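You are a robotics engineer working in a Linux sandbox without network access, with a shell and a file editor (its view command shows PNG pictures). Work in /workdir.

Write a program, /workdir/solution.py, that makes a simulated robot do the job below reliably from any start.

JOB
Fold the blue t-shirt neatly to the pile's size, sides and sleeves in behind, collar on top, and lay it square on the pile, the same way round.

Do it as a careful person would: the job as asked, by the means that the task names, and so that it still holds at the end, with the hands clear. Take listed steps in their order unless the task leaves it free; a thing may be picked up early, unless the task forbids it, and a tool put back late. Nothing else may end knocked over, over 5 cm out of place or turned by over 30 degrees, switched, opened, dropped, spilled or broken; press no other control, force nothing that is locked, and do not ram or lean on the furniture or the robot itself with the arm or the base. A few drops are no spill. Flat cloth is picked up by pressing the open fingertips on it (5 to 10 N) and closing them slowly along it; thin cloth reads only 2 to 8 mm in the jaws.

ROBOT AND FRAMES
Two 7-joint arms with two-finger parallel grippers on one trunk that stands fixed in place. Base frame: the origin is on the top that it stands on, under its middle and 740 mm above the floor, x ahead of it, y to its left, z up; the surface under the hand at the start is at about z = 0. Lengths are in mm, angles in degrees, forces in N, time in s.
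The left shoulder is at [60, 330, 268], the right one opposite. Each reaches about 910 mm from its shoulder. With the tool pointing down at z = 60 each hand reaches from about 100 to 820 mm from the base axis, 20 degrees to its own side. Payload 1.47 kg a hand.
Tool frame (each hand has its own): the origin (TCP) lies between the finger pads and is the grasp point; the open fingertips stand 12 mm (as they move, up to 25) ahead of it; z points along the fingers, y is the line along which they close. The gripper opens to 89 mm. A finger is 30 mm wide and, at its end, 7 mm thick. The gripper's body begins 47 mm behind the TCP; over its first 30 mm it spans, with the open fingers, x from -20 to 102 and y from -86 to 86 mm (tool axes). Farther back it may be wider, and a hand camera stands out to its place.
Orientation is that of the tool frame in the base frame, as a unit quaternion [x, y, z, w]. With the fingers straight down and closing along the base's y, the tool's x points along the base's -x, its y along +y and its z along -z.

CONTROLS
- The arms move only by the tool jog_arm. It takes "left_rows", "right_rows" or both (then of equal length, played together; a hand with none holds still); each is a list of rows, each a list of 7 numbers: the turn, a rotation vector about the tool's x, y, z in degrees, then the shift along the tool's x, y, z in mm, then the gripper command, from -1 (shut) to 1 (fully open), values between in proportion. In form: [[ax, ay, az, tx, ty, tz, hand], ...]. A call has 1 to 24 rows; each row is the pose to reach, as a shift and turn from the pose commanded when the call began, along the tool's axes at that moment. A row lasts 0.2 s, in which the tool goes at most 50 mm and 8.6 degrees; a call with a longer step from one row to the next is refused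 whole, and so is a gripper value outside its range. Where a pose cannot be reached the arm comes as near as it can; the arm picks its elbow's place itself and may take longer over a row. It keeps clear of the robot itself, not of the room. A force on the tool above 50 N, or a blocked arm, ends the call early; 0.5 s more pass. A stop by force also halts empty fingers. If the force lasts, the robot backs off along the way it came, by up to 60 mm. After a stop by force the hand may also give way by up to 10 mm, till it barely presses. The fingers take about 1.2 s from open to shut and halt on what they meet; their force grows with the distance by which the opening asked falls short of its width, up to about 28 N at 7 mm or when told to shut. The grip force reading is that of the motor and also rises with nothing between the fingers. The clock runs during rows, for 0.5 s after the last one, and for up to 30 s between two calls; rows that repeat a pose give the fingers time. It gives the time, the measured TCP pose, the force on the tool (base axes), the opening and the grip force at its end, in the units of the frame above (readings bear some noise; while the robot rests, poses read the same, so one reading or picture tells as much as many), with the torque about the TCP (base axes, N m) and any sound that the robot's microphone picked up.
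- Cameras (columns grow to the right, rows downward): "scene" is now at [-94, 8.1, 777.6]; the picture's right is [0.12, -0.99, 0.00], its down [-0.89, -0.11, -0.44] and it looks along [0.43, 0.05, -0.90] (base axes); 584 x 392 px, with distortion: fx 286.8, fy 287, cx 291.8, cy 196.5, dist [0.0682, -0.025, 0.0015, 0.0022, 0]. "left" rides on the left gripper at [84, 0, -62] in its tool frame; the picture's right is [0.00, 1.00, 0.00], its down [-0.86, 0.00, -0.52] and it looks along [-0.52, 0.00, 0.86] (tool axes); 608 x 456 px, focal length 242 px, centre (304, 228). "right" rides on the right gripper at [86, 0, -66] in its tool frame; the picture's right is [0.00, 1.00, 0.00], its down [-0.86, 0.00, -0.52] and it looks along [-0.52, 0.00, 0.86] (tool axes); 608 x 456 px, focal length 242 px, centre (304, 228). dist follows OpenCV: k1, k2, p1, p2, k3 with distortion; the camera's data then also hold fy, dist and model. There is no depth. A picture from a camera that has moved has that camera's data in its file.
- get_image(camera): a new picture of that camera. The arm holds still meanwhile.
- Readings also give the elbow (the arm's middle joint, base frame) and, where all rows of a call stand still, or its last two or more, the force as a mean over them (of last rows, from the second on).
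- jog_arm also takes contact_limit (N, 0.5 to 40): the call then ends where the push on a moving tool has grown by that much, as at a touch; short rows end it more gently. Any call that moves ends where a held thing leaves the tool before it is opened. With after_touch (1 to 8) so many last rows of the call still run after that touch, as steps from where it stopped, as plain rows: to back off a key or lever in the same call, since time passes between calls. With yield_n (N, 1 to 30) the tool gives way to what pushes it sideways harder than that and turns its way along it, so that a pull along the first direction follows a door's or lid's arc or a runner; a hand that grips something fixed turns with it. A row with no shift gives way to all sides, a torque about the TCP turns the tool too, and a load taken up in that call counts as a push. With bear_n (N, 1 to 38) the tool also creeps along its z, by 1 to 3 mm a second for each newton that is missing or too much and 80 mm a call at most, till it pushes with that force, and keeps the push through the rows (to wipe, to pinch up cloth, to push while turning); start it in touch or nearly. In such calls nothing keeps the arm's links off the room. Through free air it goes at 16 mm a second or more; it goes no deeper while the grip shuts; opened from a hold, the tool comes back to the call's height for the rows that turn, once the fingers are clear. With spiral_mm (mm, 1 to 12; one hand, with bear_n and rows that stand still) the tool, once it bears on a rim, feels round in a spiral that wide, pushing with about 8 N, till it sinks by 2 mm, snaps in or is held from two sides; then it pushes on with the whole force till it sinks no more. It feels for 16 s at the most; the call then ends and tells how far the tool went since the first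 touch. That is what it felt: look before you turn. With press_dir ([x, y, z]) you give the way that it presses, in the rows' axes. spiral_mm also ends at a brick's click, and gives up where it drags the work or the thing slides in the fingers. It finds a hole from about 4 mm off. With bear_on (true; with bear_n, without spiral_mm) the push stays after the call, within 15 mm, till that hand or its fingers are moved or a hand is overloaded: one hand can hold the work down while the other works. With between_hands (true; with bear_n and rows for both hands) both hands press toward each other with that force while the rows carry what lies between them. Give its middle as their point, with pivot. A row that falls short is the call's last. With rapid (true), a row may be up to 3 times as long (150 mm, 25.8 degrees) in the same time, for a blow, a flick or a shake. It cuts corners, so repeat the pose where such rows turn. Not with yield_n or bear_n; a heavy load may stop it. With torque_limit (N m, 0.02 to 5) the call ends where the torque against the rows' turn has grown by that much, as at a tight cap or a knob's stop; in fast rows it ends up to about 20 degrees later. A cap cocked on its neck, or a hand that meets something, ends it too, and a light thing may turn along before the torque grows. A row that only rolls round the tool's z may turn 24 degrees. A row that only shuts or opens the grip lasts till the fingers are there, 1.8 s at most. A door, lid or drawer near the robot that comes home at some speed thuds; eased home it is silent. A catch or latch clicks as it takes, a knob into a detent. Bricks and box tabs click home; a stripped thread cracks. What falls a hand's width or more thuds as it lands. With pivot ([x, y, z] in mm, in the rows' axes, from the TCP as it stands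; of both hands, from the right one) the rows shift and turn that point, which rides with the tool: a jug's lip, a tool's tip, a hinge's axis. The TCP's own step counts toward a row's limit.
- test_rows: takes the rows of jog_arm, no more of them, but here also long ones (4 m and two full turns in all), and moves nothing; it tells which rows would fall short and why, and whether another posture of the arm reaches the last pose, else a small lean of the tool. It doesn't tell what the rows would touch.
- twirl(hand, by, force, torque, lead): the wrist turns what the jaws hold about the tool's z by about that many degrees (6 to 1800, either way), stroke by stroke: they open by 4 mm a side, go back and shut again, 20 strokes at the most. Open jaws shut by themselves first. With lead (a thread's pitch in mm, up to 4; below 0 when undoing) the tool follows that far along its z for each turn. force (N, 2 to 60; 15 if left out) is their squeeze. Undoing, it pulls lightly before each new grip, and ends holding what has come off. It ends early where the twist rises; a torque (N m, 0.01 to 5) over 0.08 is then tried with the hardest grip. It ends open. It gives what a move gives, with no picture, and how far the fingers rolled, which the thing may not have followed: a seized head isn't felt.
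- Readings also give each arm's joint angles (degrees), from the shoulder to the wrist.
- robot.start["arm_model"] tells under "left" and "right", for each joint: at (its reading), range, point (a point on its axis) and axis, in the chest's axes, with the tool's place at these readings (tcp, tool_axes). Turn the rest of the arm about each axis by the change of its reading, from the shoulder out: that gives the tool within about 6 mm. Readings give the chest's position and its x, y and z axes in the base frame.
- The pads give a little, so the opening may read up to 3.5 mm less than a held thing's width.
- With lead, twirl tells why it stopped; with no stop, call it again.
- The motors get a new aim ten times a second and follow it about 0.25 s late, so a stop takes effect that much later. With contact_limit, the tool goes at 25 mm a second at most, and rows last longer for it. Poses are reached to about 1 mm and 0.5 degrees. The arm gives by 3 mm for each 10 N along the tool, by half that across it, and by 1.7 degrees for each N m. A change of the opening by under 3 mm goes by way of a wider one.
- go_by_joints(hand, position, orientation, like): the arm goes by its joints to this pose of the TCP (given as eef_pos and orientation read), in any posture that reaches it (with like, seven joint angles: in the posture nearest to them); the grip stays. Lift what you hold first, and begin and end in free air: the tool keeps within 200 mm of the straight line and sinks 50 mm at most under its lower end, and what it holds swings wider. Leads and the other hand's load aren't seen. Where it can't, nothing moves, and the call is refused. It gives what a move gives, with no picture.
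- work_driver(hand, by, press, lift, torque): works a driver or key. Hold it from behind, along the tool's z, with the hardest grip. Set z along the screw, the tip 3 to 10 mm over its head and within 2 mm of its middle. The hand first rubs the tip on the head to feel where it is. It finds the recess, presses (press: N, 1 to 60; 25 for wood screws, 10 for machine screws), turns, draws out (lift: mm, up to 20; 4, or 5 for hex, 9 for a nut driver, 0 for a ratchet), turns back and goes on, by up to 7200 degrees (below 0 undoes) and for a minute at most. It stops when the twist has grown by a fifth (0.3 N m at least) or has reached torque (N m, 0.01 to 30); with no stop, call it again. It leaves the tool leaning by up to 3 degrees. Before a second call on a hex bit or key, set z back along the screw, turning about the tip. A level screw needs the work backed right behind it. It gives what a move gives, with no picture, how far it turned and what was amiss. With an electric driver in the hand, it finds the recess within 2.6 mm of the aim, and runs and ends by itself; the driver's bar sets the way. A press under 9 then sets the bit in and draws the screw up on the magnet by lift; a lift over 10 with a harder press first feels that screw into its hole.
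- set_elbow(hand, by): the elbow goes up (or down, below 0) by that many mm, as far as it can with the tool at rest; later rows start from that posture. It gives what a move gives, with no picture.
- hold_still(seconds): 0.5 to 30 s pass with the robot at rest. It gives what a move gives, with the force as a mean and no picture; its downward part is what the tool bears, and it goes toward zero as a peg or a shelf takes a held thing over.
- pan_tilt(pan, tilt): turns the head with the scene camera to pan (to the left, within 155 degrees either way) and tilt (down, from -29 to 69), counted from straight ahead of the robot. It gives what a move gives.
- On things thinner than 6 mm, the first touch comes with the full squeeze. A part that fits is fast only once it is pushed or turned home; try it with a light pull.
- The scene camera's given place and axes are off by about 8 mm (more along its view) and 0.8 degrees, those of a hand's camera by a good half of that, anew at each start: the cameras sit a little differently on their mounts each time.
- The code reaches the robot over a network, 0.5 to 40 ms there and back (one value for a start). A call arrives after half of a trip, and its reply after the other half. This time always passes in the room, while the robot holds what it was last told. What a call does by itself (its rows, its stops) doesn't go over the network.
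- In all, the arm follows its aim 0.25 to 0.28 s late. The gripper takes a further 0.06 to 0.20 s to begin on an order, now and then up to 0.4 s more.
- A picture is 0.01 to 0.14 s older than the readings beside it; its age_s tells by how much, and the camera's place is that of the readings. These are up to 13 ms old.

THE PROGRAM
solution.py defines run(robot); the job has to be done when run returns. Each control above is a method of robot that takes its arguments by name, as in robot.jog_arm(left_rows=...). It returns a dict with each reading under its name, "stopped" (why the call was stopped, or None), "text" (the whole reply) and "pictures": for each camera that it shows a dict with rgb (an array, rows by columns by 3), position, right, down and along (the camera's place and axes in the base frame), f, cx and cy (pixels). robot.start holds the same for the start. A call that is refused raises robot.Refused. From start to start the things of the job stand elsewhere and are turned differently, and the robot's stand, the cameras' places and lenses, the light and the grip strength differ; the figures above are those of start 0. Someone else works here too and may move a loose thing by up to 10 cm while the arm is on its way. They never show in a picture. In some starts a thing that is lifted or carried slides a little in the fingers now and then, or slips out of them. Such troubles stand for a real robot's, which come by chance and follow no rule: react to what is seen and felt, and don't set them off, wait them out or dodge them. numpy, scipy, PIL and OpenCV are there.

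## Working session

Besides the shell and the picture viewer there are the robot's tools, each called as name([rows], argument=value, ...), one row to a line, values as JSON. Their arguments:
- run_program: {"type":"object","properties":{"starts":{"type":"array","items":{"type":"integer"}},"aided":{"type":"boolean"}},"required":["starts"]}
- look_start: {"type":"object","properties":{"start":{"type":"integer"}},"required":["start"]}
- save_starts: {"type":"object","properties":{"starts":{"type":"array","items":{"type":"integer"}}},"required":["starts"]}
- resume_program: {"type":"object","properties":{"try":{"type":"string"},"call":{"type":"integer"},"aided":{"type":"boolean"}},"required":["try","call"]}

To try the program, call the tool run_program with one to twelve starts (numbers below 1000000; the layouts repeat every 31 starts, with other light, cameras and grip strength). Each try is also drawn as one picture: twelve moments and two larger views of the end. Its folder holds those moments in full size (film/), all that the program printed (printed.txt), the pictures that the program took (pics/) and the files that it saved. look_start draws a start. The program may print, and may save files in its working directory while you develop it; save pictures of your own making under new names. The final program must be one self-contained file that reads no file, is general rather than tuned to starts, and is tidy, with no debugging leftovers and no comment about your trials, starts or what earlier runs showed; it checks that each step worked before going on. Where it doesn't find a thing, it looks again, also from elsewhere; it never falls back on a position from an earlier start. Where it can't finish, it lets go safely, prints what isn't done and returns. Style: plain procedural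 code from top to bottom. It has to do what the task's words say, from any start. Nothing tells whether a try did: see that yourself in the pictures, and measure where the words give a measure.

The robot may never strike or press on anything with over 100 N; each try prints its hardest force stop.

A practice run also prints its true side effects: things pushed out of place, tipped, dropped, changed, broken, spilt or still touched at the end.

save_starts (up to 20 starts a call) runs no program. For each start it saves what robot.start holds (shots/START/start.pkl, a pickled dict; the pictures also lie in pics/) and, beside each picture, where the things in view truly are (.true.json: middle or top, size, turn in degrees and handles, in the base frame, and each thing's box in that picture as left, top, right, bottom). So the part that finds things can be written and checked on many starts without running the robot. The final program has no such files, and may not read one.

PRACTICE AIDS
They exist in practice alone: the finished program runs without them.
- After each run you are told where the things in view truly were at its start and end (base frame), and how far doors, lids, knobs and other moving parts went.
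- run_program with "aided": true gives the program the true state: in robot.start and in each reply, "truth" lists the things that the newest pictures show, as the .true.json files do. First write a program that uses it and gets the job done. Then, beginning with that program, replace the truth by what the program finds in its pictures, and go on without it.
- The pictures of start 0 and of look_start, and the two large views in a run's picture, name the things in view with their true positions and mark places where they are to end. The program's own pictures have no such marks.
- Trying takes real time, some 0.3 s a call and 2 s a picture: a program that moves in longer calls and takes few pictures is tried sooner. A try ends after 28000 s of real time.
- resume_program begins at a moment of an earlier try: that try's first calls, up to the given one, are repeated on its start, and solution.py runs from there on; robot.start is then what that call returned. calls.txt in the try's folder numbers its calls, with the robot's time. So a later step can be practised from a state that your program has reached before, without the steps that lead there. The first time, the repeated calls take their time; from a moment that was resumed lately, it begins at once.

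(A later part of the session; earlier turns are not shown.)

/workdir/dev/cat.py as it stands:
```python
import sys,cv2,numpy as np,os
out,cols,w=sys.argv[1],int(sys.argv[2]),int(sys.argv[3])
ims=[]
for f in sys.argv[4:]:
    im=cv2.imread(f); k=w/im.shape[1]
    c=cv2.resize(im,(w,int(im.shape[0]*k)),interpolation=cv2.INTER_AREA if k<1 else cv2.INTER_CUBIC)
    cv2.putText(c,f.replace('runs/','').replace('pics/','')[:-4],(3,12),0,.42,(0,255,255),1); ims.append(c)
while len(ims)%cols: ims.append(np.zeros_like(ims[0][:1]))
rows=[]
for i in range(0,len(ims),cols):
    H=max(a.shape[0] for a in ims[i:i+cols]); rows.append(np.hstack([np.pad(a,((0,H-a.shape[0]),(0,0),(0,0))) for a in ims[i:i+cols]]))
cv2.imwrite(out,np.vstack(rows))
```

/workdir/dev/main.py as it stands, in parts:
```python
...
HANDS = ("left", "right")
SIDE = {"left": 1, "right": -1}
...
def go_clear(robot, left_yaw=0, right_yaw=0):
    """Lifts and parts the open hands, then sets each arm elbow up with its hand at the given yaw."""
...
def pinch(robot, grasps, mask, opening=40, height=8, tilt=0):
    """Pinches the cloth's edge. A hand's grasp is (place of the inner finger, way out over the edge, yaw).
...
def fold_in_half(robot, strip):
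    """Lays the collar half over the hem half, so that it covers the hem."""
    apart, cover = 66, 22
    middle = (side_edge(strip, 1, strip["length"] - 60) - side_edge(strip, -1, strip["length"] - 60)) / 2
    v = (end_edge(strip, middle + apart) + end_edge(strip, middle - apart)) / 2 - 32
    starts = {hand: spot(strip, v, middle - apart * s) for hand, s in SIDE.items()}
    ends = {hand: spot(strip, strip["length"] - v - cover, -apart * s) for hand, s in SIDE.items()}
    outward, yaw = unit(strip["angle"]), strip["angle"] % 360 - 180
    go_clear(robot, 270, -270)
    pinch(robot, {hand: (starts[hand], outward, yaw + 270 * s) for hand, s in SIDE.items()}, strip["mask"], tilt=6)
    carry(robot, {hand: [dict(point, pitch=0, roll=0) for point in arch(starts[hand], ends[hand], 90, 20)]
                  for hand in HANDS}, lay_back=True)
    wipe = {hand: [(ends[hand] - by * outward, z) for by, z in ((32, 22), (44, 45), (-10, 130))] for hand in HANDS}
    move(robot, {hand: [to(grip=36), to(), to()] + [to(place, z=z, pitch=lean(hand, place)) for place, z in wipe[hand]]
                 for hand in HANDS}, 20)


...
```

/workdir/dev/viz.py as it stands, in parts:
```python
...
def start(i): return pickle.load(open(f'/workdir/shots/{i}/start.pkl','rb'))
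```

View /workdir/m1.png

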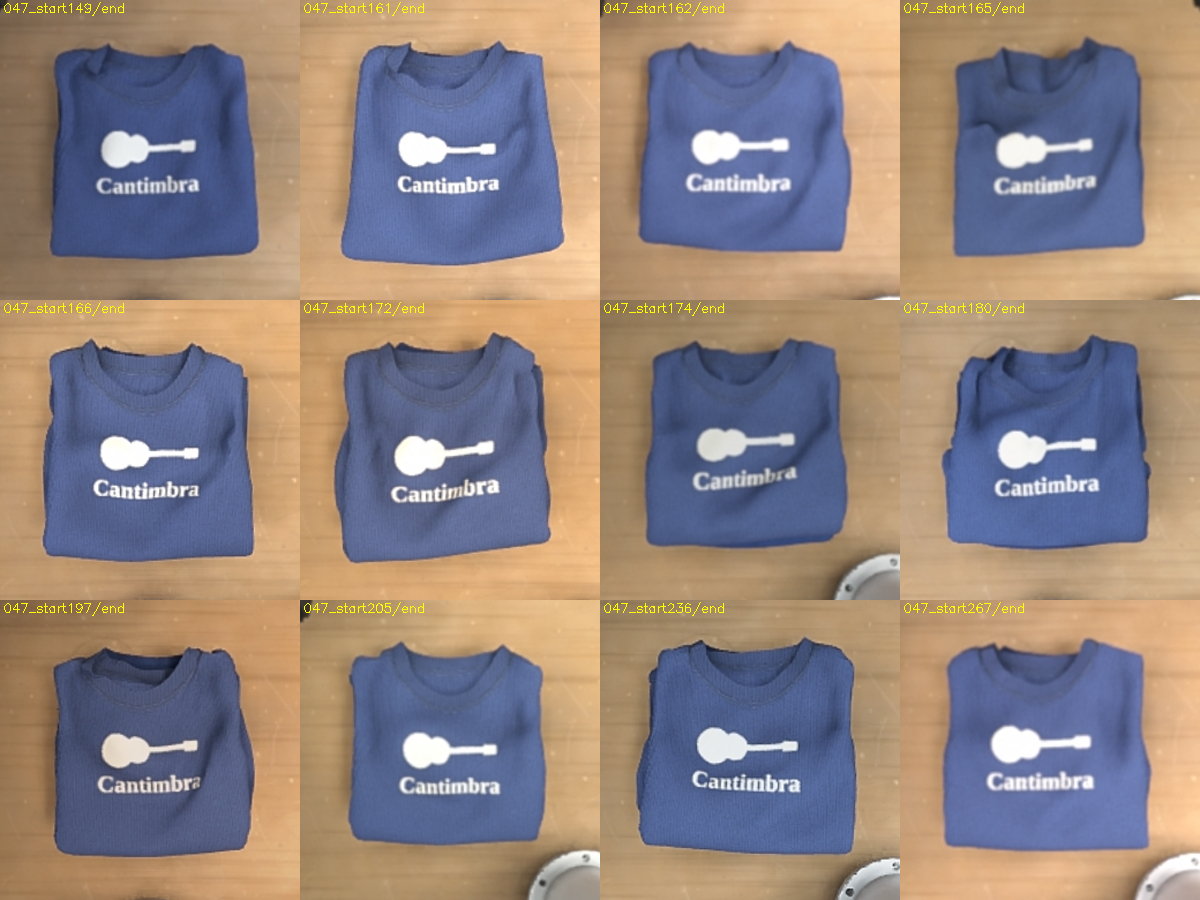

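```bash
cd /workdir && sed -n '109,126p' runs/047_start197/calls.txt | tr '\n' ';'; echo; sed -n '107,122p' runs/047_start149/calls.txt | tr '\n' ';'; cp solution.py dev/final_v8.py; cat > solution.py <<'EOF'
def run(robot):
    print(robot.start["text"])
EOF
```

```text
109 200.1 s jog_arm;110 203.2 s jog_arm;111 206.2 s jog_arm;112 209.4 s jog_arm;113 211.7 s jog_arm;114 217.4 s go_by_joints;115 223.2 s go_by_joints;116 224.7 s jog_arm;117 224.7 s get_image;118 224.8 s get_image;119 226.6 s jog_arm;120 227.4 s go_by_joints;121 228.1 s go_by_joints;122 229.4 s jog_arm;123 229.4 s get_image;124 230.8 s jog_arm;125 230.8 s get_image;126 236.2 s jog_arm;
107 198.8 s jog_arm;108 202.0 s jog_arm;109 205.2 s jog_arm;110 207.4 s jog_arm;111 213.2 s go_by_joints;112 219.1 s go_by_joints;113 220.4 s jog_arm;114 220.5 s get_image;115 220.5 s get_image;116 222.6 s jog_arm;117 223.3 s go_by_joints;118 224.1 s go_by_joints;119 225.4 s jog_arm;120 225.4 s get_image;121 226.8 s jog_arm;122 226.8 s get_image;
```

resume_program(try="047_start197", call=112)

```text
start 197: the program ran to its end; ended at 209 s after 0 calls; force stops 0; side effects: none; picture: runs/048_start197/film.png
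truly, at the start (base frame, mm): blue t-shirt middle [315.0, -101.0, 2.0], its own corners (two of the hem, then the upper outer ends) [[121.0, 63.0, 2.0], [100.0, -237.0, 2.0], [399.0, -338.0, 3.0], [432.0, 121.0, 3.0]], the middle of its top edge [494.0, -114.0, 2.0], 100% lying open; folded blue t-shirt middle [287.0, 333.0, 51.0], turned -90.0 degrees; folded blue t-shirt middle [282.0, 334.0, 30.0], turned -89.0 degrees; folded blue t-shirt middle [288.0, 328.0, 10.0], turned -91.0 degrees
truly, at the end (base frame, mm): blue t-shirt middle [465.0, -42.0, 13.0], its own corners (two of the hem, then the upper outer ends) [[535.0, -5.0, 9.0], [538.0, -87.0, 8.0], [500.0, -16.0, 5.0], [491.0, -72.0, 9.0]], the middle of its top edge [552.0, -37.0, 5.0], 26% lying open; folded blue t-shirt middle [287.0, 333.0, 51.0], turned -90.0 degrees; folded blue t-shirt middle [288.0, 328.0, 10.0], turned -91.0 degrees; folded blue t-shirt middle [282.0, 334.0, 30.0], turned -89.0 degrees
time_s: 209.4
left_eef_pos: [507.1, 25.6, 155.5]
left_orientation: [0.7, 0.714, -0.003, -0.001]
left_contact_force: [0.5, -0.8, -0.2]
left_torque: [0.0, 0.0, 0.01]
left_grip_width: 36.0
left_finger_force: 0.0
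left_joint angles: [-1.0, 22.2, 39.6, 106.2, -16.3, 57.6, 136.6]
left_elbow: [206.9, 296.7, 524.1]
right_eef_pos: [508.2, -106.6, 154.3]
right_orientation: [0.712, -0.702, 0.001, 0.002]
right_contact_force: [0.4, 0.3, -0.3]
right_torque: [-0.03, 0.02, 0.02]
right_grip_width: 35.9
right_finger_force: 0.1
right_joint angles: [7.1, 11.4, 20.5, 116.4, -5.2, 53.3, 119.5]
right_elbow: [164.2, -296.3, 546.0]
left joints allow a turn about the tool's z of: [340.0, -40.0]
right joints allow a turn about the tool's z of: [60.0, -330.0]
chest position: [0.0, -0.1, 268.1]
chest axes: [[1.0, 0.0, 0.0], [0.0, 1.0, 0.0], [0.0, 0.0, 1.0]]
head pan, tilt: [-7.7, 63.5]
```

```bash
cd /workdir && cp dev/final_v8.py solution.py && cmp solution.py dev/main.py && echo restored
```

```text
restored
```

```bash
cd /workdir && sed -n '74,98p' runs/047_start197/calls.txt | tr '\n' ';'; echo; sed -n '98,110p' runs/047_start149/calls.txt | tr '\n' ';'
```

```text
74 124.9 s jog_arm;75 127.6 s jog_arm;76 130.6 s jog_arm;77 132.5 s jog_arm;78 134.2 s jog_arm;79 134.9 s go_by_joints;80 135.8 s go_by_joints;81 137.2 s jog_arm;82 137.2 s get_image;83 137.2 s get_image;84 139.2 s jog_arm;85 145.1 s go_by_joints;86 151.0 s go_by_joints;87 154.0 s jog_arm;88 154.0 s get_image;89 154.1 s get_image;90 155.4 s jog_arm;91 156.5 s jog_arm;92 157.7 s jog_arm;93 160.1 s jog_arm;94 162.6 s jog_arm;95 165.7 s jog_arm;96 172.4 s go_by_joints;97 178.3 s go_by_joints;98 179.6 s jog_arm;
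98 176.5 s jog_arm;99 182.4 s go_by_joints;100 188.3 s go_by_joints;101 191.4 s jog_arm;102 191.5 s get_image;103 191.5 s get_image;104 192.6 s jog_arm;105 193.8 s jog_arm;106 195.7 s jog_arm;107 198.8 s jog_arm;108 202.0 s jog_arm;109 205.2 s jog_arm;110 207.4 s jog_arm;
```

```bash
cd /workdir && cat > solution.py <<'EOF'
def run(robot):
    print(robot.start["text"])
EOF
```

```text
(no output)
```

resume_program(try="047_start197", call=92)

```text
start 197: the program ran to its end; ended at 158 s after 0 calls; force stops 0; side effects: shop tee is still touched; picture: runs/049_start197/film.png
truly, at the start (base frame, mm): blue t-shirt middle [315.0, -101.0, 2.0], its own corners (two of the hem, then the upper outer ends) [[121.0, 63.0, 2.0], [100.0, -237.0, 2.0], [399.0, -338.0, 3.0], [432.0, 121.0, 3.0]], the middle of its top edge [494.0, -114.0, 2.0], 100% lying open; folded blue t-shirt middle [287.0, 333.0, 51.0], turned -90.0 degrees; folded blue t-shirt middle [282.0, 334.0, 30.0], turned -89.0 degrees; folded blue t-shirt middle [288.0, 328.0, 10.0], turned -91.0 degrees
truly, at the end (base frame, mm): blue t-shirt middle [340.0, -43.0, 7.0], its own corners (two of the hem, then the upper outer ends) [[535.0, -6.0, 11.0], [533.0, -86.0, 20.0], [244.0, -11.0, 25.0], [251.0, -76.0, 14.0]], the middle of its top edge [173.0, -43.0, 2.0], 54% lying open; folded blue t-shirt middle [288.0, 328.0, 10.0], turned -91.0 degrees; folded blue t-shirt middle [282.0, 334.0, 30.0], turned -89.0 degrees; folded blue t-shirt middle [287.0, 333.0, 51.0], turned -90.0 degrees
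time_s: 157.7
left_eef_pos: [184.4, 19.9, 27.1]
left_orientation: [0.701, 0.712, 0.037, 0.038]
left_contact_force: [1.4, -0.6, 5.2]
left_torque: [0.03, -0.1, 0.02]
left_grip_width: 30.4
left_finger_force: 1.4
left_joint angles: [3.5, -0.1, 65.4, 158.4, -16.5, 20.1, 175.2]
left_elbow: [75.9, 278.7, 561.1]
left hand out of reach, approached as far as the arm can: row 1 (row 1: joint 7 at its end (1 is at the shoulder); short by 1.0 mm and 0.0 degrees)
right_eef_pos: [187.2, -111.1, 27.1]
right_orientation: [0.711, -0.701, 0.037, -0.039]
right_contact_force: [0.6, -0.4, 6.0]
right_torque: [-0.04, -0.09, 0.0]
right_grip_width: 30.3
right_finger_force: 1.4
right_joint angles: [31.0, -18.2, 41.6, 174.6, 20.2, 18.0, 141.4]
right_elbow: [-2.8, -325.3, 559.0]
left joints allow a turn about the tool's z of: [360.0, 0.0]
right joints allow a turn about the tool's z of: [0.0, -360.0]
chest position: [0.0, -0.1, 268.1]
chest axes: [[1.0, 0.0, 0.0001], [0.0, 1.0, 0.0], [-0.0001, 0.0, 1.0]]
head pan, tilt: [-7.7, 63.5]
```

```bash
cd /workdir && cp dev/final_v8.py solution.py && cmp solution.py dev/main.py && echo restored
```

```text
restored
```

```bash
cd /workdir && python - <<'EOF'
import glob,re
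for d in sorted(glob.glob('runs/03[69]_*')):
    rows=[]
    for l in open(d+'/joints.txt').read().strip().split('\n'):
        a=[list(map(int,x.split(','))) for x in re.findall(r'\[([-\d,]+)\]',l)]
        if a[0][2]<40 and a[1][6]>120 and a[0][0]<260 and a[2][0]<260: rows.append(a)
    if rows: print(d[5:],*rows[-1])
EOF
```

```text
036_start41 [190, 69, 28] [15, -12, 57, 167, 15, 18, 148] [192, -62, 28] [13, -11, 59, 166, 12, 18, 150]
036_start46 [196, 65, 29] [13, -12, 58, 166, 13, 18, 150] [199, -63, 29] [13, -10, 57, 166, 9, 18, 150]
036_start54 [200, 64, 29] [13, -10, 56, 166, 10, 18, 147] [196, -64, 29] [14, -11, 57, 166, 11, 19, 152]
036_start60 [194, 63, 29] [13, -11, 58, 166, 11, 18, 151] [195, -67, 29] [14, -12, 58, 166, 13, 18, 148]
036_start69 [194, 63, 29] [12, -11, 59, 166, 12, 19, 154] [204, -65, 29] [14, -10, 54, 166, 9, 18, 146]
036_start73 [204, 26, 29] [5, -1, 60, 159, -14, 19, 166] [197, -103, 29] [25, -17, 45, 172, 18, 18, 145]
036_start76 [191, 64, 29] [14, -12, 58, 166, 13, 19, 149] [189, -66, 28] [15, -12, 58, 167, 14, 18, 150]
036_start78 [203, 65, 29] [12, -10, 56, 166, 10, 18, 149] [204, -64, 28] [12, -10, 57, 166, 8, 18, 150]
036_start81 [164, 64, 28] [18, -16, 63, 167, 22, 20, 149] [166, -66, 29] [19, -15, 60, 168, 22, 20, 147]
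036_start87 [197, 22, 29] [3, 0, 64, 158, -15, 20, 171] [197, -108, 29] [30, -17, 39, 174, 17, 18, 142]
039_start100 [190, 68, 29] [16, -13, 57, 167, 15, 18, 147] [188, -62, 29] [14, -12, 60, 166, 14, 19, 152]
039_start101 [198, 62, 29] [12, -11, 58, 165, 10, 18, 150] [200, -68, 29] [14, -11, 56, 166, 12, 18, 148]
039_start102 [190, 63, 29] [12, -12, 61, 166, 13, 19, 154] [199, -65, 29] [14, -11, 56, 166, 10, 18, 146]
039_start103 [195, 63, 28] [11, -11, 60, 166, 11, 18, 152] [200, -66, 30] [14, -11, 56, 166, 12, 18, 147]
039_start104 [193, 22, 29] [1, 0, 67, 158, -16, 21, 173] [195, -110, 29] [32, -18, 38, 174, 17, 18, 142]
039_start105 [198, 70, 29] [16, -11, 54, 167, 13, 17, 145] [192, -60, 29] [12, -11, 59, 165, 11, 19, 152]
039_start106 [196, 68, 28] [15, -12, 56, 167, 13, 18, 147] [195, -61, 29] [13, -11, 58, 166, 11, 18, 151]
039_start107 [197, 63, 29] [13, -11, 57, 166, 11, 18, 150] [199, -67, 29] [15, -11, 55, 166, 12, 18, 148]
039_start108 [194, 60, 29] [12, -11, 59, 165, 11, 18, 151] [196, -70, 29] [16, -12, 54, 167, 13, 18, 147]
039_start109 [199, 63, 29] [13, -10, 57, 166, 9, 18, 149] [197, -67, 28] [13, -11, 57, 166, 12, 18, 150]
039_start110 [200, 63, 29] [12, -10, 58, 165, 9, 18, 155] [209, -66, 29] [13, -10, 54, 166, 7, 17, 146]
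039_start111 [198, 64, 28] [12, -11, 59, 166, 11, 18, 151] [200, -65, 29] [12, -11, 58, 166, 11, 18, 149]
```

```bash
cd /workdir && python - <<'EOF'
s=open('dev/main.py').read()
a='''    go_clear(robot, 270, -270)
    pinch(robot, {hand: (starts[hand], outward, yaw + 270 * s) for hand, s in SIDE.items()}, strip["mask"], tilt=6)
'''
b='''    # A hand near the trunk's middle line turns less, to keep its wrist off the stop.
    turn = {hand: s * np.interp(s * starts[hand][1], [15, 50], [258, 270]) for hand, s in SIDE.items()}
    go_clear(robot, turn["left"], turn["right"])
    pinch(robot, {hand: (starts[hand], outward, yaw + turn[hand]) for hand in HANDS}, strip["mask"], tilt=6)
'''
assert s.count(a)==1
open('dev/main.py','w').write(s.replace(a,b))
EOF
cp dev/main.py solution.py && cp dev/main.py dev/final_v9.py && python -c "import ast;ast.parse(open('solution.py').read())"; python -c "print([(k,k%31) for k in (228,259,290,211,242,273,298,302,311,324,337,353)])"
```

```text
[(228, 11), (259, 11), (290, 11), (211, 25), (242, 25), (273, 25), (298, 19), (302, 23), (311, 1), (324, 14), (337, 27), (353, 12)]
```

run_program(starts=[228,259,290,211,242,273,298,302,311,324,337,353])

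```text
start 228: the program ran to its end; ended at 290 s after 149 calls; force stops 0; side effects: none; picture: runs/050_start228/film.png
truly, at the start (base frame, mm): blue t-shirt middle [315.0, -101.0, 2.0], its own corners (two of the hem, then the upper outer ends) [[121.0, 63.0, 2.0], [100.0, -237.0, 2.0], [399.0, -338.0, 3.0], [432.0, 121.0, 3.0]], the middle of its top edge [494.0, -114.0, 2.0], 100% lying open; folded blue t-shirt middle [287.0, 333.0, 51.0], turned -90.0 degrees; folded blue t-shirt middle [282.0, 334.0, 30.0], turned -89.0 degrees; folded blue t-shirt middle [288.0, 328.0, 10.0], turned -91.0 degrees
truly, at the end (base frame, mm): blue t-shirt middle [279.0, 334.0, 77.0], its own corners (two of the hem, then the upper outer ends) [[349.0, 374.0, 71.0], [346.0, 304.0, 69.0], [299.0, 377.0, 70.0], [299.0, 295.0, 74.0]], the middle of its top edge [370.0, 338.0, 63.0], 25% lying open; folded blue t-shirt middle [287.0, 333.0, 51.0], turned -90.0 degrees; folded blue t-shirt middle [282.0, 334.0, 30.0], turned -89.0 degrees; folded blue t-shirt middle [288.0, 328.0, 10.0], turned -91.0 degrees
The shirt is folded and lies on the pile.

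start 259: the program ran to its end; ended at 291 s after 149 calls; force stops 0; side effects: none; picture: runs/050_start259/film.png
truly, at the start (base frame, mm): blue t-shirt middle [315.0, -101.0, 2.0], its own corners (two of the hem, then the upper outer ends) [[121.0, 63.0, 2.0], [100.0, -237.0, 2.0], [399.0, -338.0, 3.0], [432.0, 121.0, 3.0]], the middle of its top edge [494.0, -114.0, 2.0], 100% lying open; folded blue t-shirt middle [287.0, 333.0, 51.0], turned -90.0 degrees; folded blue t-shirt middle [282.0, 334.0, 30.0], turned -89.0 degrees; folded blue t-shirt middle [288.0, 328.0, 10.0], turned -91.0 degrees
truly, at the end (base frame, mm): blue t-shirt middle [278.0, 333.0, 75.0], its own corners (two of the hem, then the upper outer ends) [[355.0, 376.0, 70.0], [348.0, 299.0, 70.0], [292.0, 355.0, 66.0], [301.0, 297.0, 74.0]], the middle of its top edge [374.0, 330.0, 63.0], 27% lying open; folded blue t-shirt middle [287.0, 333.0, 51.0], turned -90.0 degrees; folded blue t-shirt middle [282.0, 334.0, 30.0], turned -89.0 degrees; folded blue t-shirt middle [288.0, 328.0, 10.0], turned -91.0 degrees
The shirt is folded and lies on the pile.

start 290: the program ran to its end; ended at 326 s after 164 calls; force stops 0; side effects: none; picture: runs/050_start290/film.png
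truly, at the start (base frame, mm): blue t-shirt middle [315.0, -101.0, 2.0], its own corners (two of the hem, then the upper outer ends) [[121.0, 63.0, 2.0], [100.0, -237.0, 2.0], [399.0, -338.0, 3.0], [432.0, 121.0, 3.0]], the middle of its top edge [494.0, -114.0, 2.0], 100% lying open; folded blue t-shirt middle [287.0, 333.0, 51.0], turned -90.0 degrees; folded blue t-shirt middle [282.0, 334.0, 30.0], turned -89.0 degrees; folded blue t-shirt middle [288.0, 328.0, 10.0], turned -91.0 degrees
truly, at the end (base frame, mm): blue t-shirt middle [273.0, 338.0, 74.0], its own corners (two of the hem, then the upper outer ends) [[359.0, 398.0, 70.0], [355.0, 270.0, 69.0], [292.0, 366.0, 67.0], [285.0, 305.0, 71.0]], the middle of its top edge [363.0, 350.0, 63.0], 29% lying open; folded blue t-shirt middle [287.0, 333.0, 51.0], turned -90.0 degrees; folded blue t-shirt middle [282.0, 334.0, 30.0], turned -89.0 degrees; folded blue t-shirt middle [288.0, 328.0, 10.0], turned -91.0 degrees
The shirt is folded and lies on the pile.

start 211: the program ran to its end; ended at 253 s after 134 calls; force stops 0; side effects: none; picture: runs/050_start211/film.png
truly, at the start (base frame, mm): blue t-shirt middle [301.0, -89.0, 2.0], its own corners (two of the hem, then the upper outer ends) [[166.0, 126.0, 2.0], [56.0, -154.0, 2.0], [311.0, -340.0, 3.0], [480.0, 88.0, 3.0]], the middle of its top edge [469.0, -155.0, 2.0], 100% lying open; folded blue t-shirt middle [287.0, 333.0, 51.0], turned -90.0 degrees; folded blue t-shirt middle [282.0, 334.0, 30.0], turned -89.0 degrees; folded blue t-shirt middle [288.0, 328.0, 10.0], turned -91.0 degrees
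truly, at the end (base frame, mm): blue t-shirt middle [276.0, 333.0, 75.0], its own corners (two of the hem, then the upper outer ends) [[356.0, 379.0, 76.0], [357.0, 291.0, 70.0], [284.0, 370.0, 66.0], [288.0, 302.0, 71.0]], the middle of its top edge [367.0, 334.0, 63.0], 27% lying open; folded blue t-shirt middle [287.0, 333.0, 51.0], turned -90.0 degrees; folded blue t-shirt middle [282.0, 334.0, 30.0], turned -89.0 degrees; folded blue t-shirt middle [288.0, 328.0, 10.0], turned -91.0 degrees
The shirt is folded and lies on the pile.

start 242: the program ran to its end; ended at 282 s after 149 calls; force stops 0; side effects: none; picture: runs/050_start242/film.png
truly, at the start (base frame, mm): blue t-shirt middle [301.0, -89.0, 2.0], its own corners (two of the hem, then the upper outer ends) [[166.0, 126.0, 2.0], [56.0, -154.0, 2.0], [311.0, -340.0, 3.0], [480.0, 88.0, 3.0]], the middle of its top edge [469.0, -155.0, 2.0], 100% lying open; folded blue t-shirt middle [287.0, 333.0, 51.0], turned -90.0 degrees; folded blue t-shirt middle [282.0, 334.0, 30.0], turned -89.0 degrees; folded blue t-shirt middle [288.0, 328.0, 10.0], turned -91.0 degrees
truly, at the end (base frame, mm): blue t-shirt middle [276.0, 334.0, 75.0], its own corners (two of the hem, then the upper outer ends) [[346.0, 381.0, 70.0], [349.0, 299.0, 70.0], [288.0, 350.0, 65.0], [301.0, 299.0, 74.0]], the middle of its top edge [362.0, 332.0, 65.0], 26% lying open; folded blue t-shirt middle [287.0, 333.0, 51.0], turned -90.0 degrees; folded blue t-shirt middle [282.0, 334.0, 30.0], turned -89.0 degrees; folded blue t-shirt middle [288.0, 328.0, 10.0], turned -91.0 degrees
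The shirt is folded and lies on the pile.

start 273: the program ran to its end; ended at 289 s after 149 calls; force stops 0; side effects: none; picture: runs/050_start273/film.png
truly, at the start (base frame, mm): blue t-shirt middle [301.0, -89.0, 2.0], its own corners (two of the hem, then the upper outer ends) [[166.0, 126.0, 2.0], [56.0, -154.0, 2.0], [311.0, -340.0, 3.0], [480.0, 88.0, 3.0]], the middle of its top edge [469.0, -155.0, 2.0], 100% lying open; folded blue t-shirt middle [287.0, 333.0, 51.0], turned -90.0 degrees; folded blue t-shirt middle [282.0, 334.0, 30.0], turned -89.0 degrees; folded blue t-shirt middle [288.0, 328.0, 10.0], turned -91.0 degrees
truly, at the end (base frame, mm): blue t-shirt middle [277.0, 335.0, 73.0], its own corners (two of the hem, then the upper outer ends) [[355.0, 365.0, 72.0], [352.0, 295.0, 69.0], [303.0, 370.0, 69.0], [297.0, 290.0, 76.0]], the middle of its top edge [367.0, 345.0, 64.0], 26% lying open; folded blue t-shirt middle [287.0, 333.0, 51.0], turned -90.0 degrees; folded blue t-shirt middle [282.0, 334.0, 30.0], turned -89.0 degrees; folded blue t-shirt middle [288.0, 328.0, 10.0], turned -91.0 degrees
The shirt is folded and lies on the pile.

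start 298: the program ran to its end; ended at 254 s after 134 calls; force stops 0; side effects: none; picture: runs/050_start298/film.png
truly, at the start (base frame, mm): blue t-shirt middle [276.0, 41.0, 2.0], its own corners (two of the hem, then the upper outer ends) [[29.0, 99.0, 2.0], [147.0, -178.0, 2.0], [460.0, -131.0, 3.0], [278.0, 292.0, 3.0]], the middle of its top edge [442.0, 112.0, 2.0], 100% lying open; folded blue t-shirt middle [237.0, 483.0, 51.0], turned -90.0 degrees; folded blue t-shirt middle [238.0, 478.0, 10.0], turned -91.0 degrees
truly, at the end (base frame, mm): blue t-shirt middle [232.0, 486.0, 77.0], its own corners (two of the hem, then the upper outer ends) [[292.0, 525.0, 70.0], [293.0, 447.0, 71.0], [234.0, 505.0, 77.0], [250.0, 459.0, 84.0]], the middle of its top edge [322.0, 482.0, 63.0], 26% lying open; folded blue t-shirt middle [237.0, 483.0, 51.0], turned -90.0 degrees; folded blue t-shirt middle [232.0, 484.0, 30.0], turned -89.0 degrees; folded blue t-shirt middle [238.0, 478.0, 10.0], turned -91.0 degrees
The shirt is folded and lies on the pile.

start 302: the program ran to its end; ended at 283 s after 148 calls; force stops 0; side effects: none; picture: runs/050_start302/film.png
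truly, at the start (base frame, mm): blue t-shirt middle [285.0, -28.0, 2.0], its own corners (two of the hem, then the upper outer ends) [[48.0, 63.0, 2.0], [128.0, -227.0, 2.0], [444.0, -223.0, 3.0], [322.0, 221.0, 3.0]], the middle of its top edge [459.0, 20.0, 2.0], 100% lying open; folded blue t-shirt middle [287.0, 383.0, 51.0], turned -90.0 degrees; folded blue t-shirt middle [282.0, 384.0, 30.0], turned -89.0 degrees; folded blue t-shirt middle [288.0, 378.0, 10.0], turned -91.0 degrees
truly, at the end (base frame, mm): blue t-shirt middle [277.0, 385.0, 73.0], its own corners (two of the hem, then the upper outer ends) [[352.0, 427.0, 69.0], [350.0, 335.0, 70.0], [289.0, 417.0, 68.0], [305.0, 344.0, 73.0]], the middle of its top edge [368.0, 383.0, 63.0], 27% lying open; folded blue t-shirt middle [287.0, 383.0, 51.0], turned -90.0 degrees; folded blue t-shirt middle [282.0, 384.0, 30.0], turned -89.0 degrees; folded blue t-shirt middle [288.0, 378.0, 10.0], turned -91.0 degrees
The shirt is folded and lies on the pile.

start 311: the program ran to its end; ended at 282 s after 148 calls; force stops 0; side effects: none; picture: runs/050_start311/film.png
truly, at the start (base frame, mm): blue t-shirt middle [316.0, -35.0, 2.0], its own corners (two of the hem, then the upper outer ends) [[94.0, 89.0, 2.0], [131.0, -210.0, 3.0], [444.0, -251.0, 3.0], [387.0, 205.0, 3.0]], the middle of its top edge [495.0, -13.0, 2.0], 100% lying open; folded blue t-shirt middle [287.0, 383.0, 51.0], turned -90.0 degrees; folded blue t-shirt middle [282.0, 384.0, 30.0], turned -89.0 degrees; folded blue t-shirt middle [288.0, 378.0, 10.0], turned -91.0 degrees
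truly, at the end (base frame, mm): blue t-shirt middle [276.0, 387.0, 75.0], its own corners (two of the hem, then the upper outer ends) [[355.0, 423.0, 70.0], [348.0, 335.0, 71.0], [293.0, 412.0, 66.0], [301.0, 352.0, 77.0]], the middle of its top edge [370.0, 387.0, 63.0], 27% lying open; folded blue t-shirt middle [287.0, 383.0, 51.0], turned -90.0 degrees; folded blue t-shirt middle [282.0, 384.0, 30.0], turned -89.0 degrees; folded blue t-shirt middle [288.0, 378.0, 10.0], turned -91.0 degrees
The shirt is folded and lies on the pile.

start 324: the program ran to its end; ended at 277 s after 148 calls; force stops 0; side effects: none; picture: runs/050_start324/film.png
truly, at the start (base frame, mm): blue t-shirt middle [283.0, -14.0, 2.0], its own corners (two of the hem, then the upper outer ends) [[49.0, 88.0, 2.0], [116.0, -206.0, 3.0], [432.0, -216.0, 3.0], [330.0, 233.0, 3.0]], the middle of its top edge [458.0, 26.0, 2.0], 100% lying open; folded blue t-shirt middle [287.0, 433.0, 51.0], turned -90.0 degrees; folded blue t-shirt middle [282.0, 434.0, 30.0], turned -89.0 degrees; folded blue t-shirt middle [288.0, 428.0, 10.0], turned -91.0 degrees
truly, at the end (base frame, mm): blue t-shirt middle [277.0, 433.0, 75.0], its own corners (two of the hem, then the upper outer ends) [[341.0, 465.0, 70.0], [339.0, 390.0, 70.0], [289.0, 457.0, 66.0], [294.0, 393.0, 78.0]], the middle of its top edge [372.0, 438.0, 63.0], 28% lying open; folded blue t-shirt middle [287.0, 433.0, 51.0], turned -90.0 degrees; folded blue t-shirt middle [282.0, 434.0, 30.0], turned -89.0 degrees; folded blue t-shirt middle [288.0, 428.0, 10.0], turned -91.0 degrees
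The shirt is folded and lies on the pile.

start 337: the program ran to its end; ended at 240 s after 133 calls; force stops 0; side effects: none; picture: runs/050_start337/film.png
truly, at the start (base frame, mm): blue t-shirt middle [257.0, -5.0, 2.0], its own corners (two of the hem, then the upper outer ends) [[32.0, 114.0, 2.0], [76.0, -184.0, 3.0], [390.0, -218.0, 3.0], [323.0, 237.0, 3.0]], the middle of its top edge [435.0, 21.0, 2.0], 100% lying open; folded blue t-shirt middle [287.0, 383.0, 51.0], turned -90.0 degrees; folded blue t-shirt middle [282.0, 384.0, 30.0], turned -89.0 degrees; folded blue t-shirt middle [288.0, 378.0, 10.0], turned -91.0 degrees
truly, at the end (base frame, mm): blue t-shirt middle [277.0, 386.0, 75.0], its own corners (two of the hem, then the upper outer ends) [[348.0, 432.0, 69.0], [345.0, 348.0, 70.0], [296.0, 418.0, 66.0], [293.0, 357.0, 80.0]], the middle of its top edge [371.0, 388.0, 63.0], 27% lying open; folded blue t-shirt middle [287.0, 383.0, 51.0], turned -90.0 degrees; folded blue t-shirt middle [282.0, 384.0, 30.0], turned -89.0 degrees; folded blue t-shirt middle [288.0, 378.0, 10.0], turned -91.0 degrees
The shirt is folded and lies on the pile.

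start 353: the program ran to its end; ended at 343 s after 178 calls; force stops 0; side effects: none; picture: runs/050_start353/film.png
truly, at the start (base frame, mm): blue t-shirt middle [296.0, -57.0, 2.0], its own corners (two of the hem, then the upper outer ends) [[84.0, 84.0, 2.0], [98.0, -217.0, 3.0], [407.0, -282.0, 3.0], [386.0, 178.0, 3.0]], the middle of its top edge [476.0, -48.0, 2.0], 100% lying open; folded blue t-shirt middle [287.0, 383.0, 51.0], turned -90.0 degrees; folded blue t-shirt middle [282.0, 384.0, 30.0], turned -89.0 degrees; folded blue t-shirt middle [288.0, 378.0, 10.0], turned -91.0 degrees
truly, at the end (base frame, mm): blue t-shirt middle [273.0, 384.0, 75.0], its own corners (two of the hem, then the upper outer ends) [[349.0, 435.0, 71.0], [334.0, 331.0, 71.0], [292.0, 407.0, 66.0], [290.0, 354.0, 78.0]], the middle of its top edge [359.0, 386.0, 65.0], 28% lying open; folded blue t-shirt middle [287.0, 383.0, 51.0], turned -90.0 degrees; folded blue t-shirt middle [282.0, 384.0, 30.0], turned -89.0 degrees; folded blue t-shirt middle [288.0, 378.0, 10.0], turned -91.0 degrees
The shirt is folded and lies on the pile.
```

```bash
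cd /workdir && python dev/fin2.py 050; cmp solution.py runs/050_start353/solution.py && echo "solution.py is the file that ran"; grep -n '#' solution.py | cut -c1-130
```

```text
050_start211 pile [193 176] end [194 182] offset [0 4] turn 3.7
050_start228 pile [193 175] end [182 178] offset [1 2] turn 5.1
050_start242 pile [186 169] end [181 179] offset [-3  6] turn 0.9
050_start259 pile [185 168] end [189 174] offset [ 1 -1] turn -1.4
050_start273 pile [190 172] end [187 174] offset [-2  5] turn 1.9
050_start290 pile [197 177] end [194 197] offset [0 5] turn -0.6
050_start298 pile [193 175] end [182 193] offset [3 5] turn 2.7
050_start302 pile [190 173] end [190 180] offset [-3  2] turn 0.6
050_start311 pile [194 176] end [191 186] offset [-1  5] turn -0.8
050_start324 pile [189 172] end [196 189] offset [4 2] turn 0.0
050_start337 pile [192 174] end [184 190] offset [-1  5] turn 3.2
050_start353 pile [188 171] end [189 193] offset [-2  1] turn -1.5
solution.py is the file that ran
19:TIP = 25.0            # from the TCP to the tips of the shut fingers
21:NEAREST = 125.0       # how near to the trunk's axis an upright hand may come
22:PRESS = 7.0           # N on the cloth while pinching
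23:HOLDING = (1.2, 16)   # the openings that mean cloth between shut fingers
29:readings = {}         # the robot's newest readings
30:aim = {}              # each hand's commanded fingertip pose, laid out as in POSE
31:room = {}             # how far ahead the wall is, and how far ahead the hands may work
32:mounts = {}           # each hand camera's mount error: shift and turn in its own axes
45:# ---------------------------------------------------------------- moving
167:# ---------------------------------------------------------------- seeing
288:# ---------------------------------------------------------------- measuring
289:# A shape is a piece of cloth in its own frame: v runs along it from its one end, u to the left of its middle line.
445:# ---------------------------------------------------------------- handling cloth
532:    # A brisk stroke of the opening fingers unrolls the pinched shoulders.
551:        move(robot, {"right": [to(start)]}, 20)    # going back frees a finger that has caught
579:    # A hand near the trunk's middle line turns less, to keep its wrist off the stop.
596:    # The right hand leans more where it has far to reach, and where its camera comes near the left arm.
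610:    # With its elbow swung far out, the right arm would turn its shoulder to the stop while reaching across.
627:# ---------------------------------------------------------------- the job
630:    # Turn the shirt face down.
640:    # Make it lie at its full length.
650:    # Fold the sides and sleeves in, to the pile's width.
659:    # Fold it in half, collar on top.
668:    # Lay it on the pile.
```

View /workdir/m1.png

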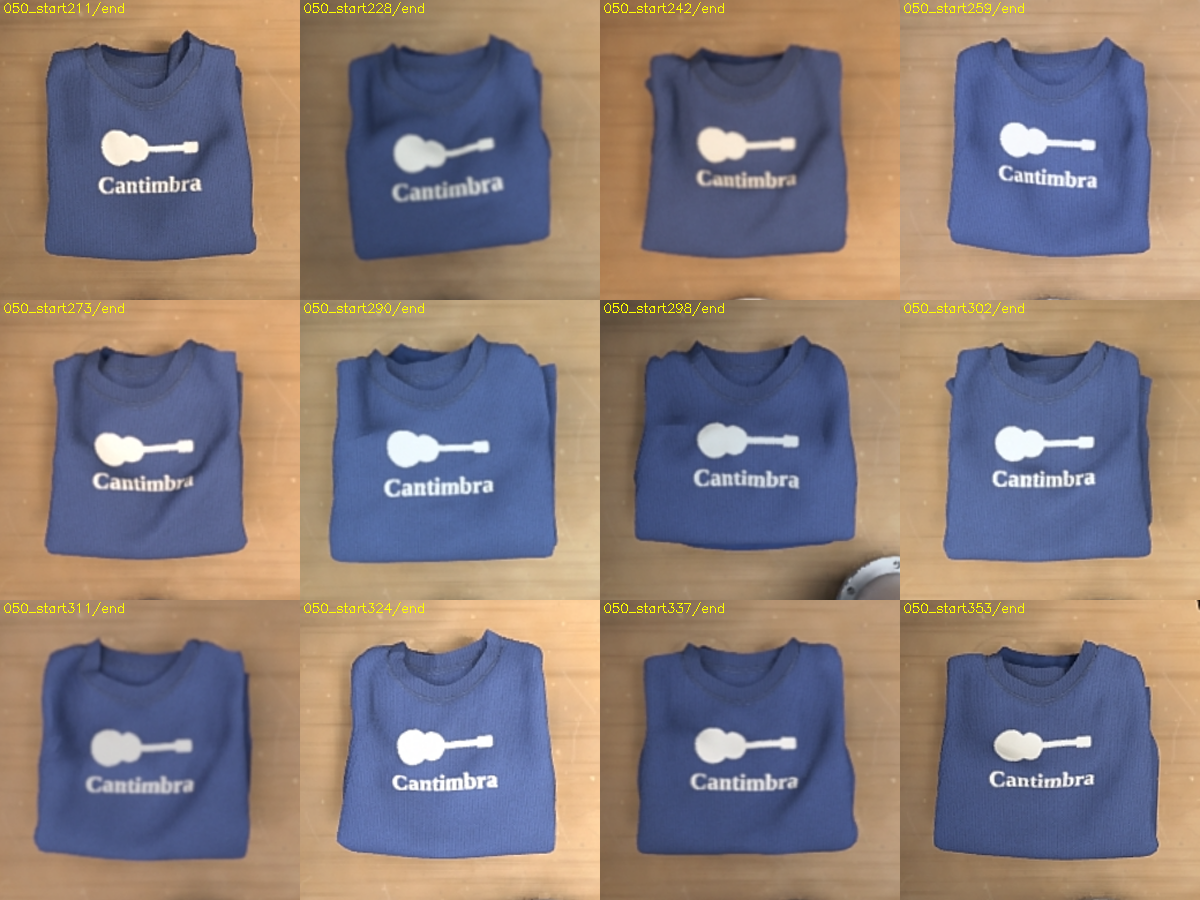

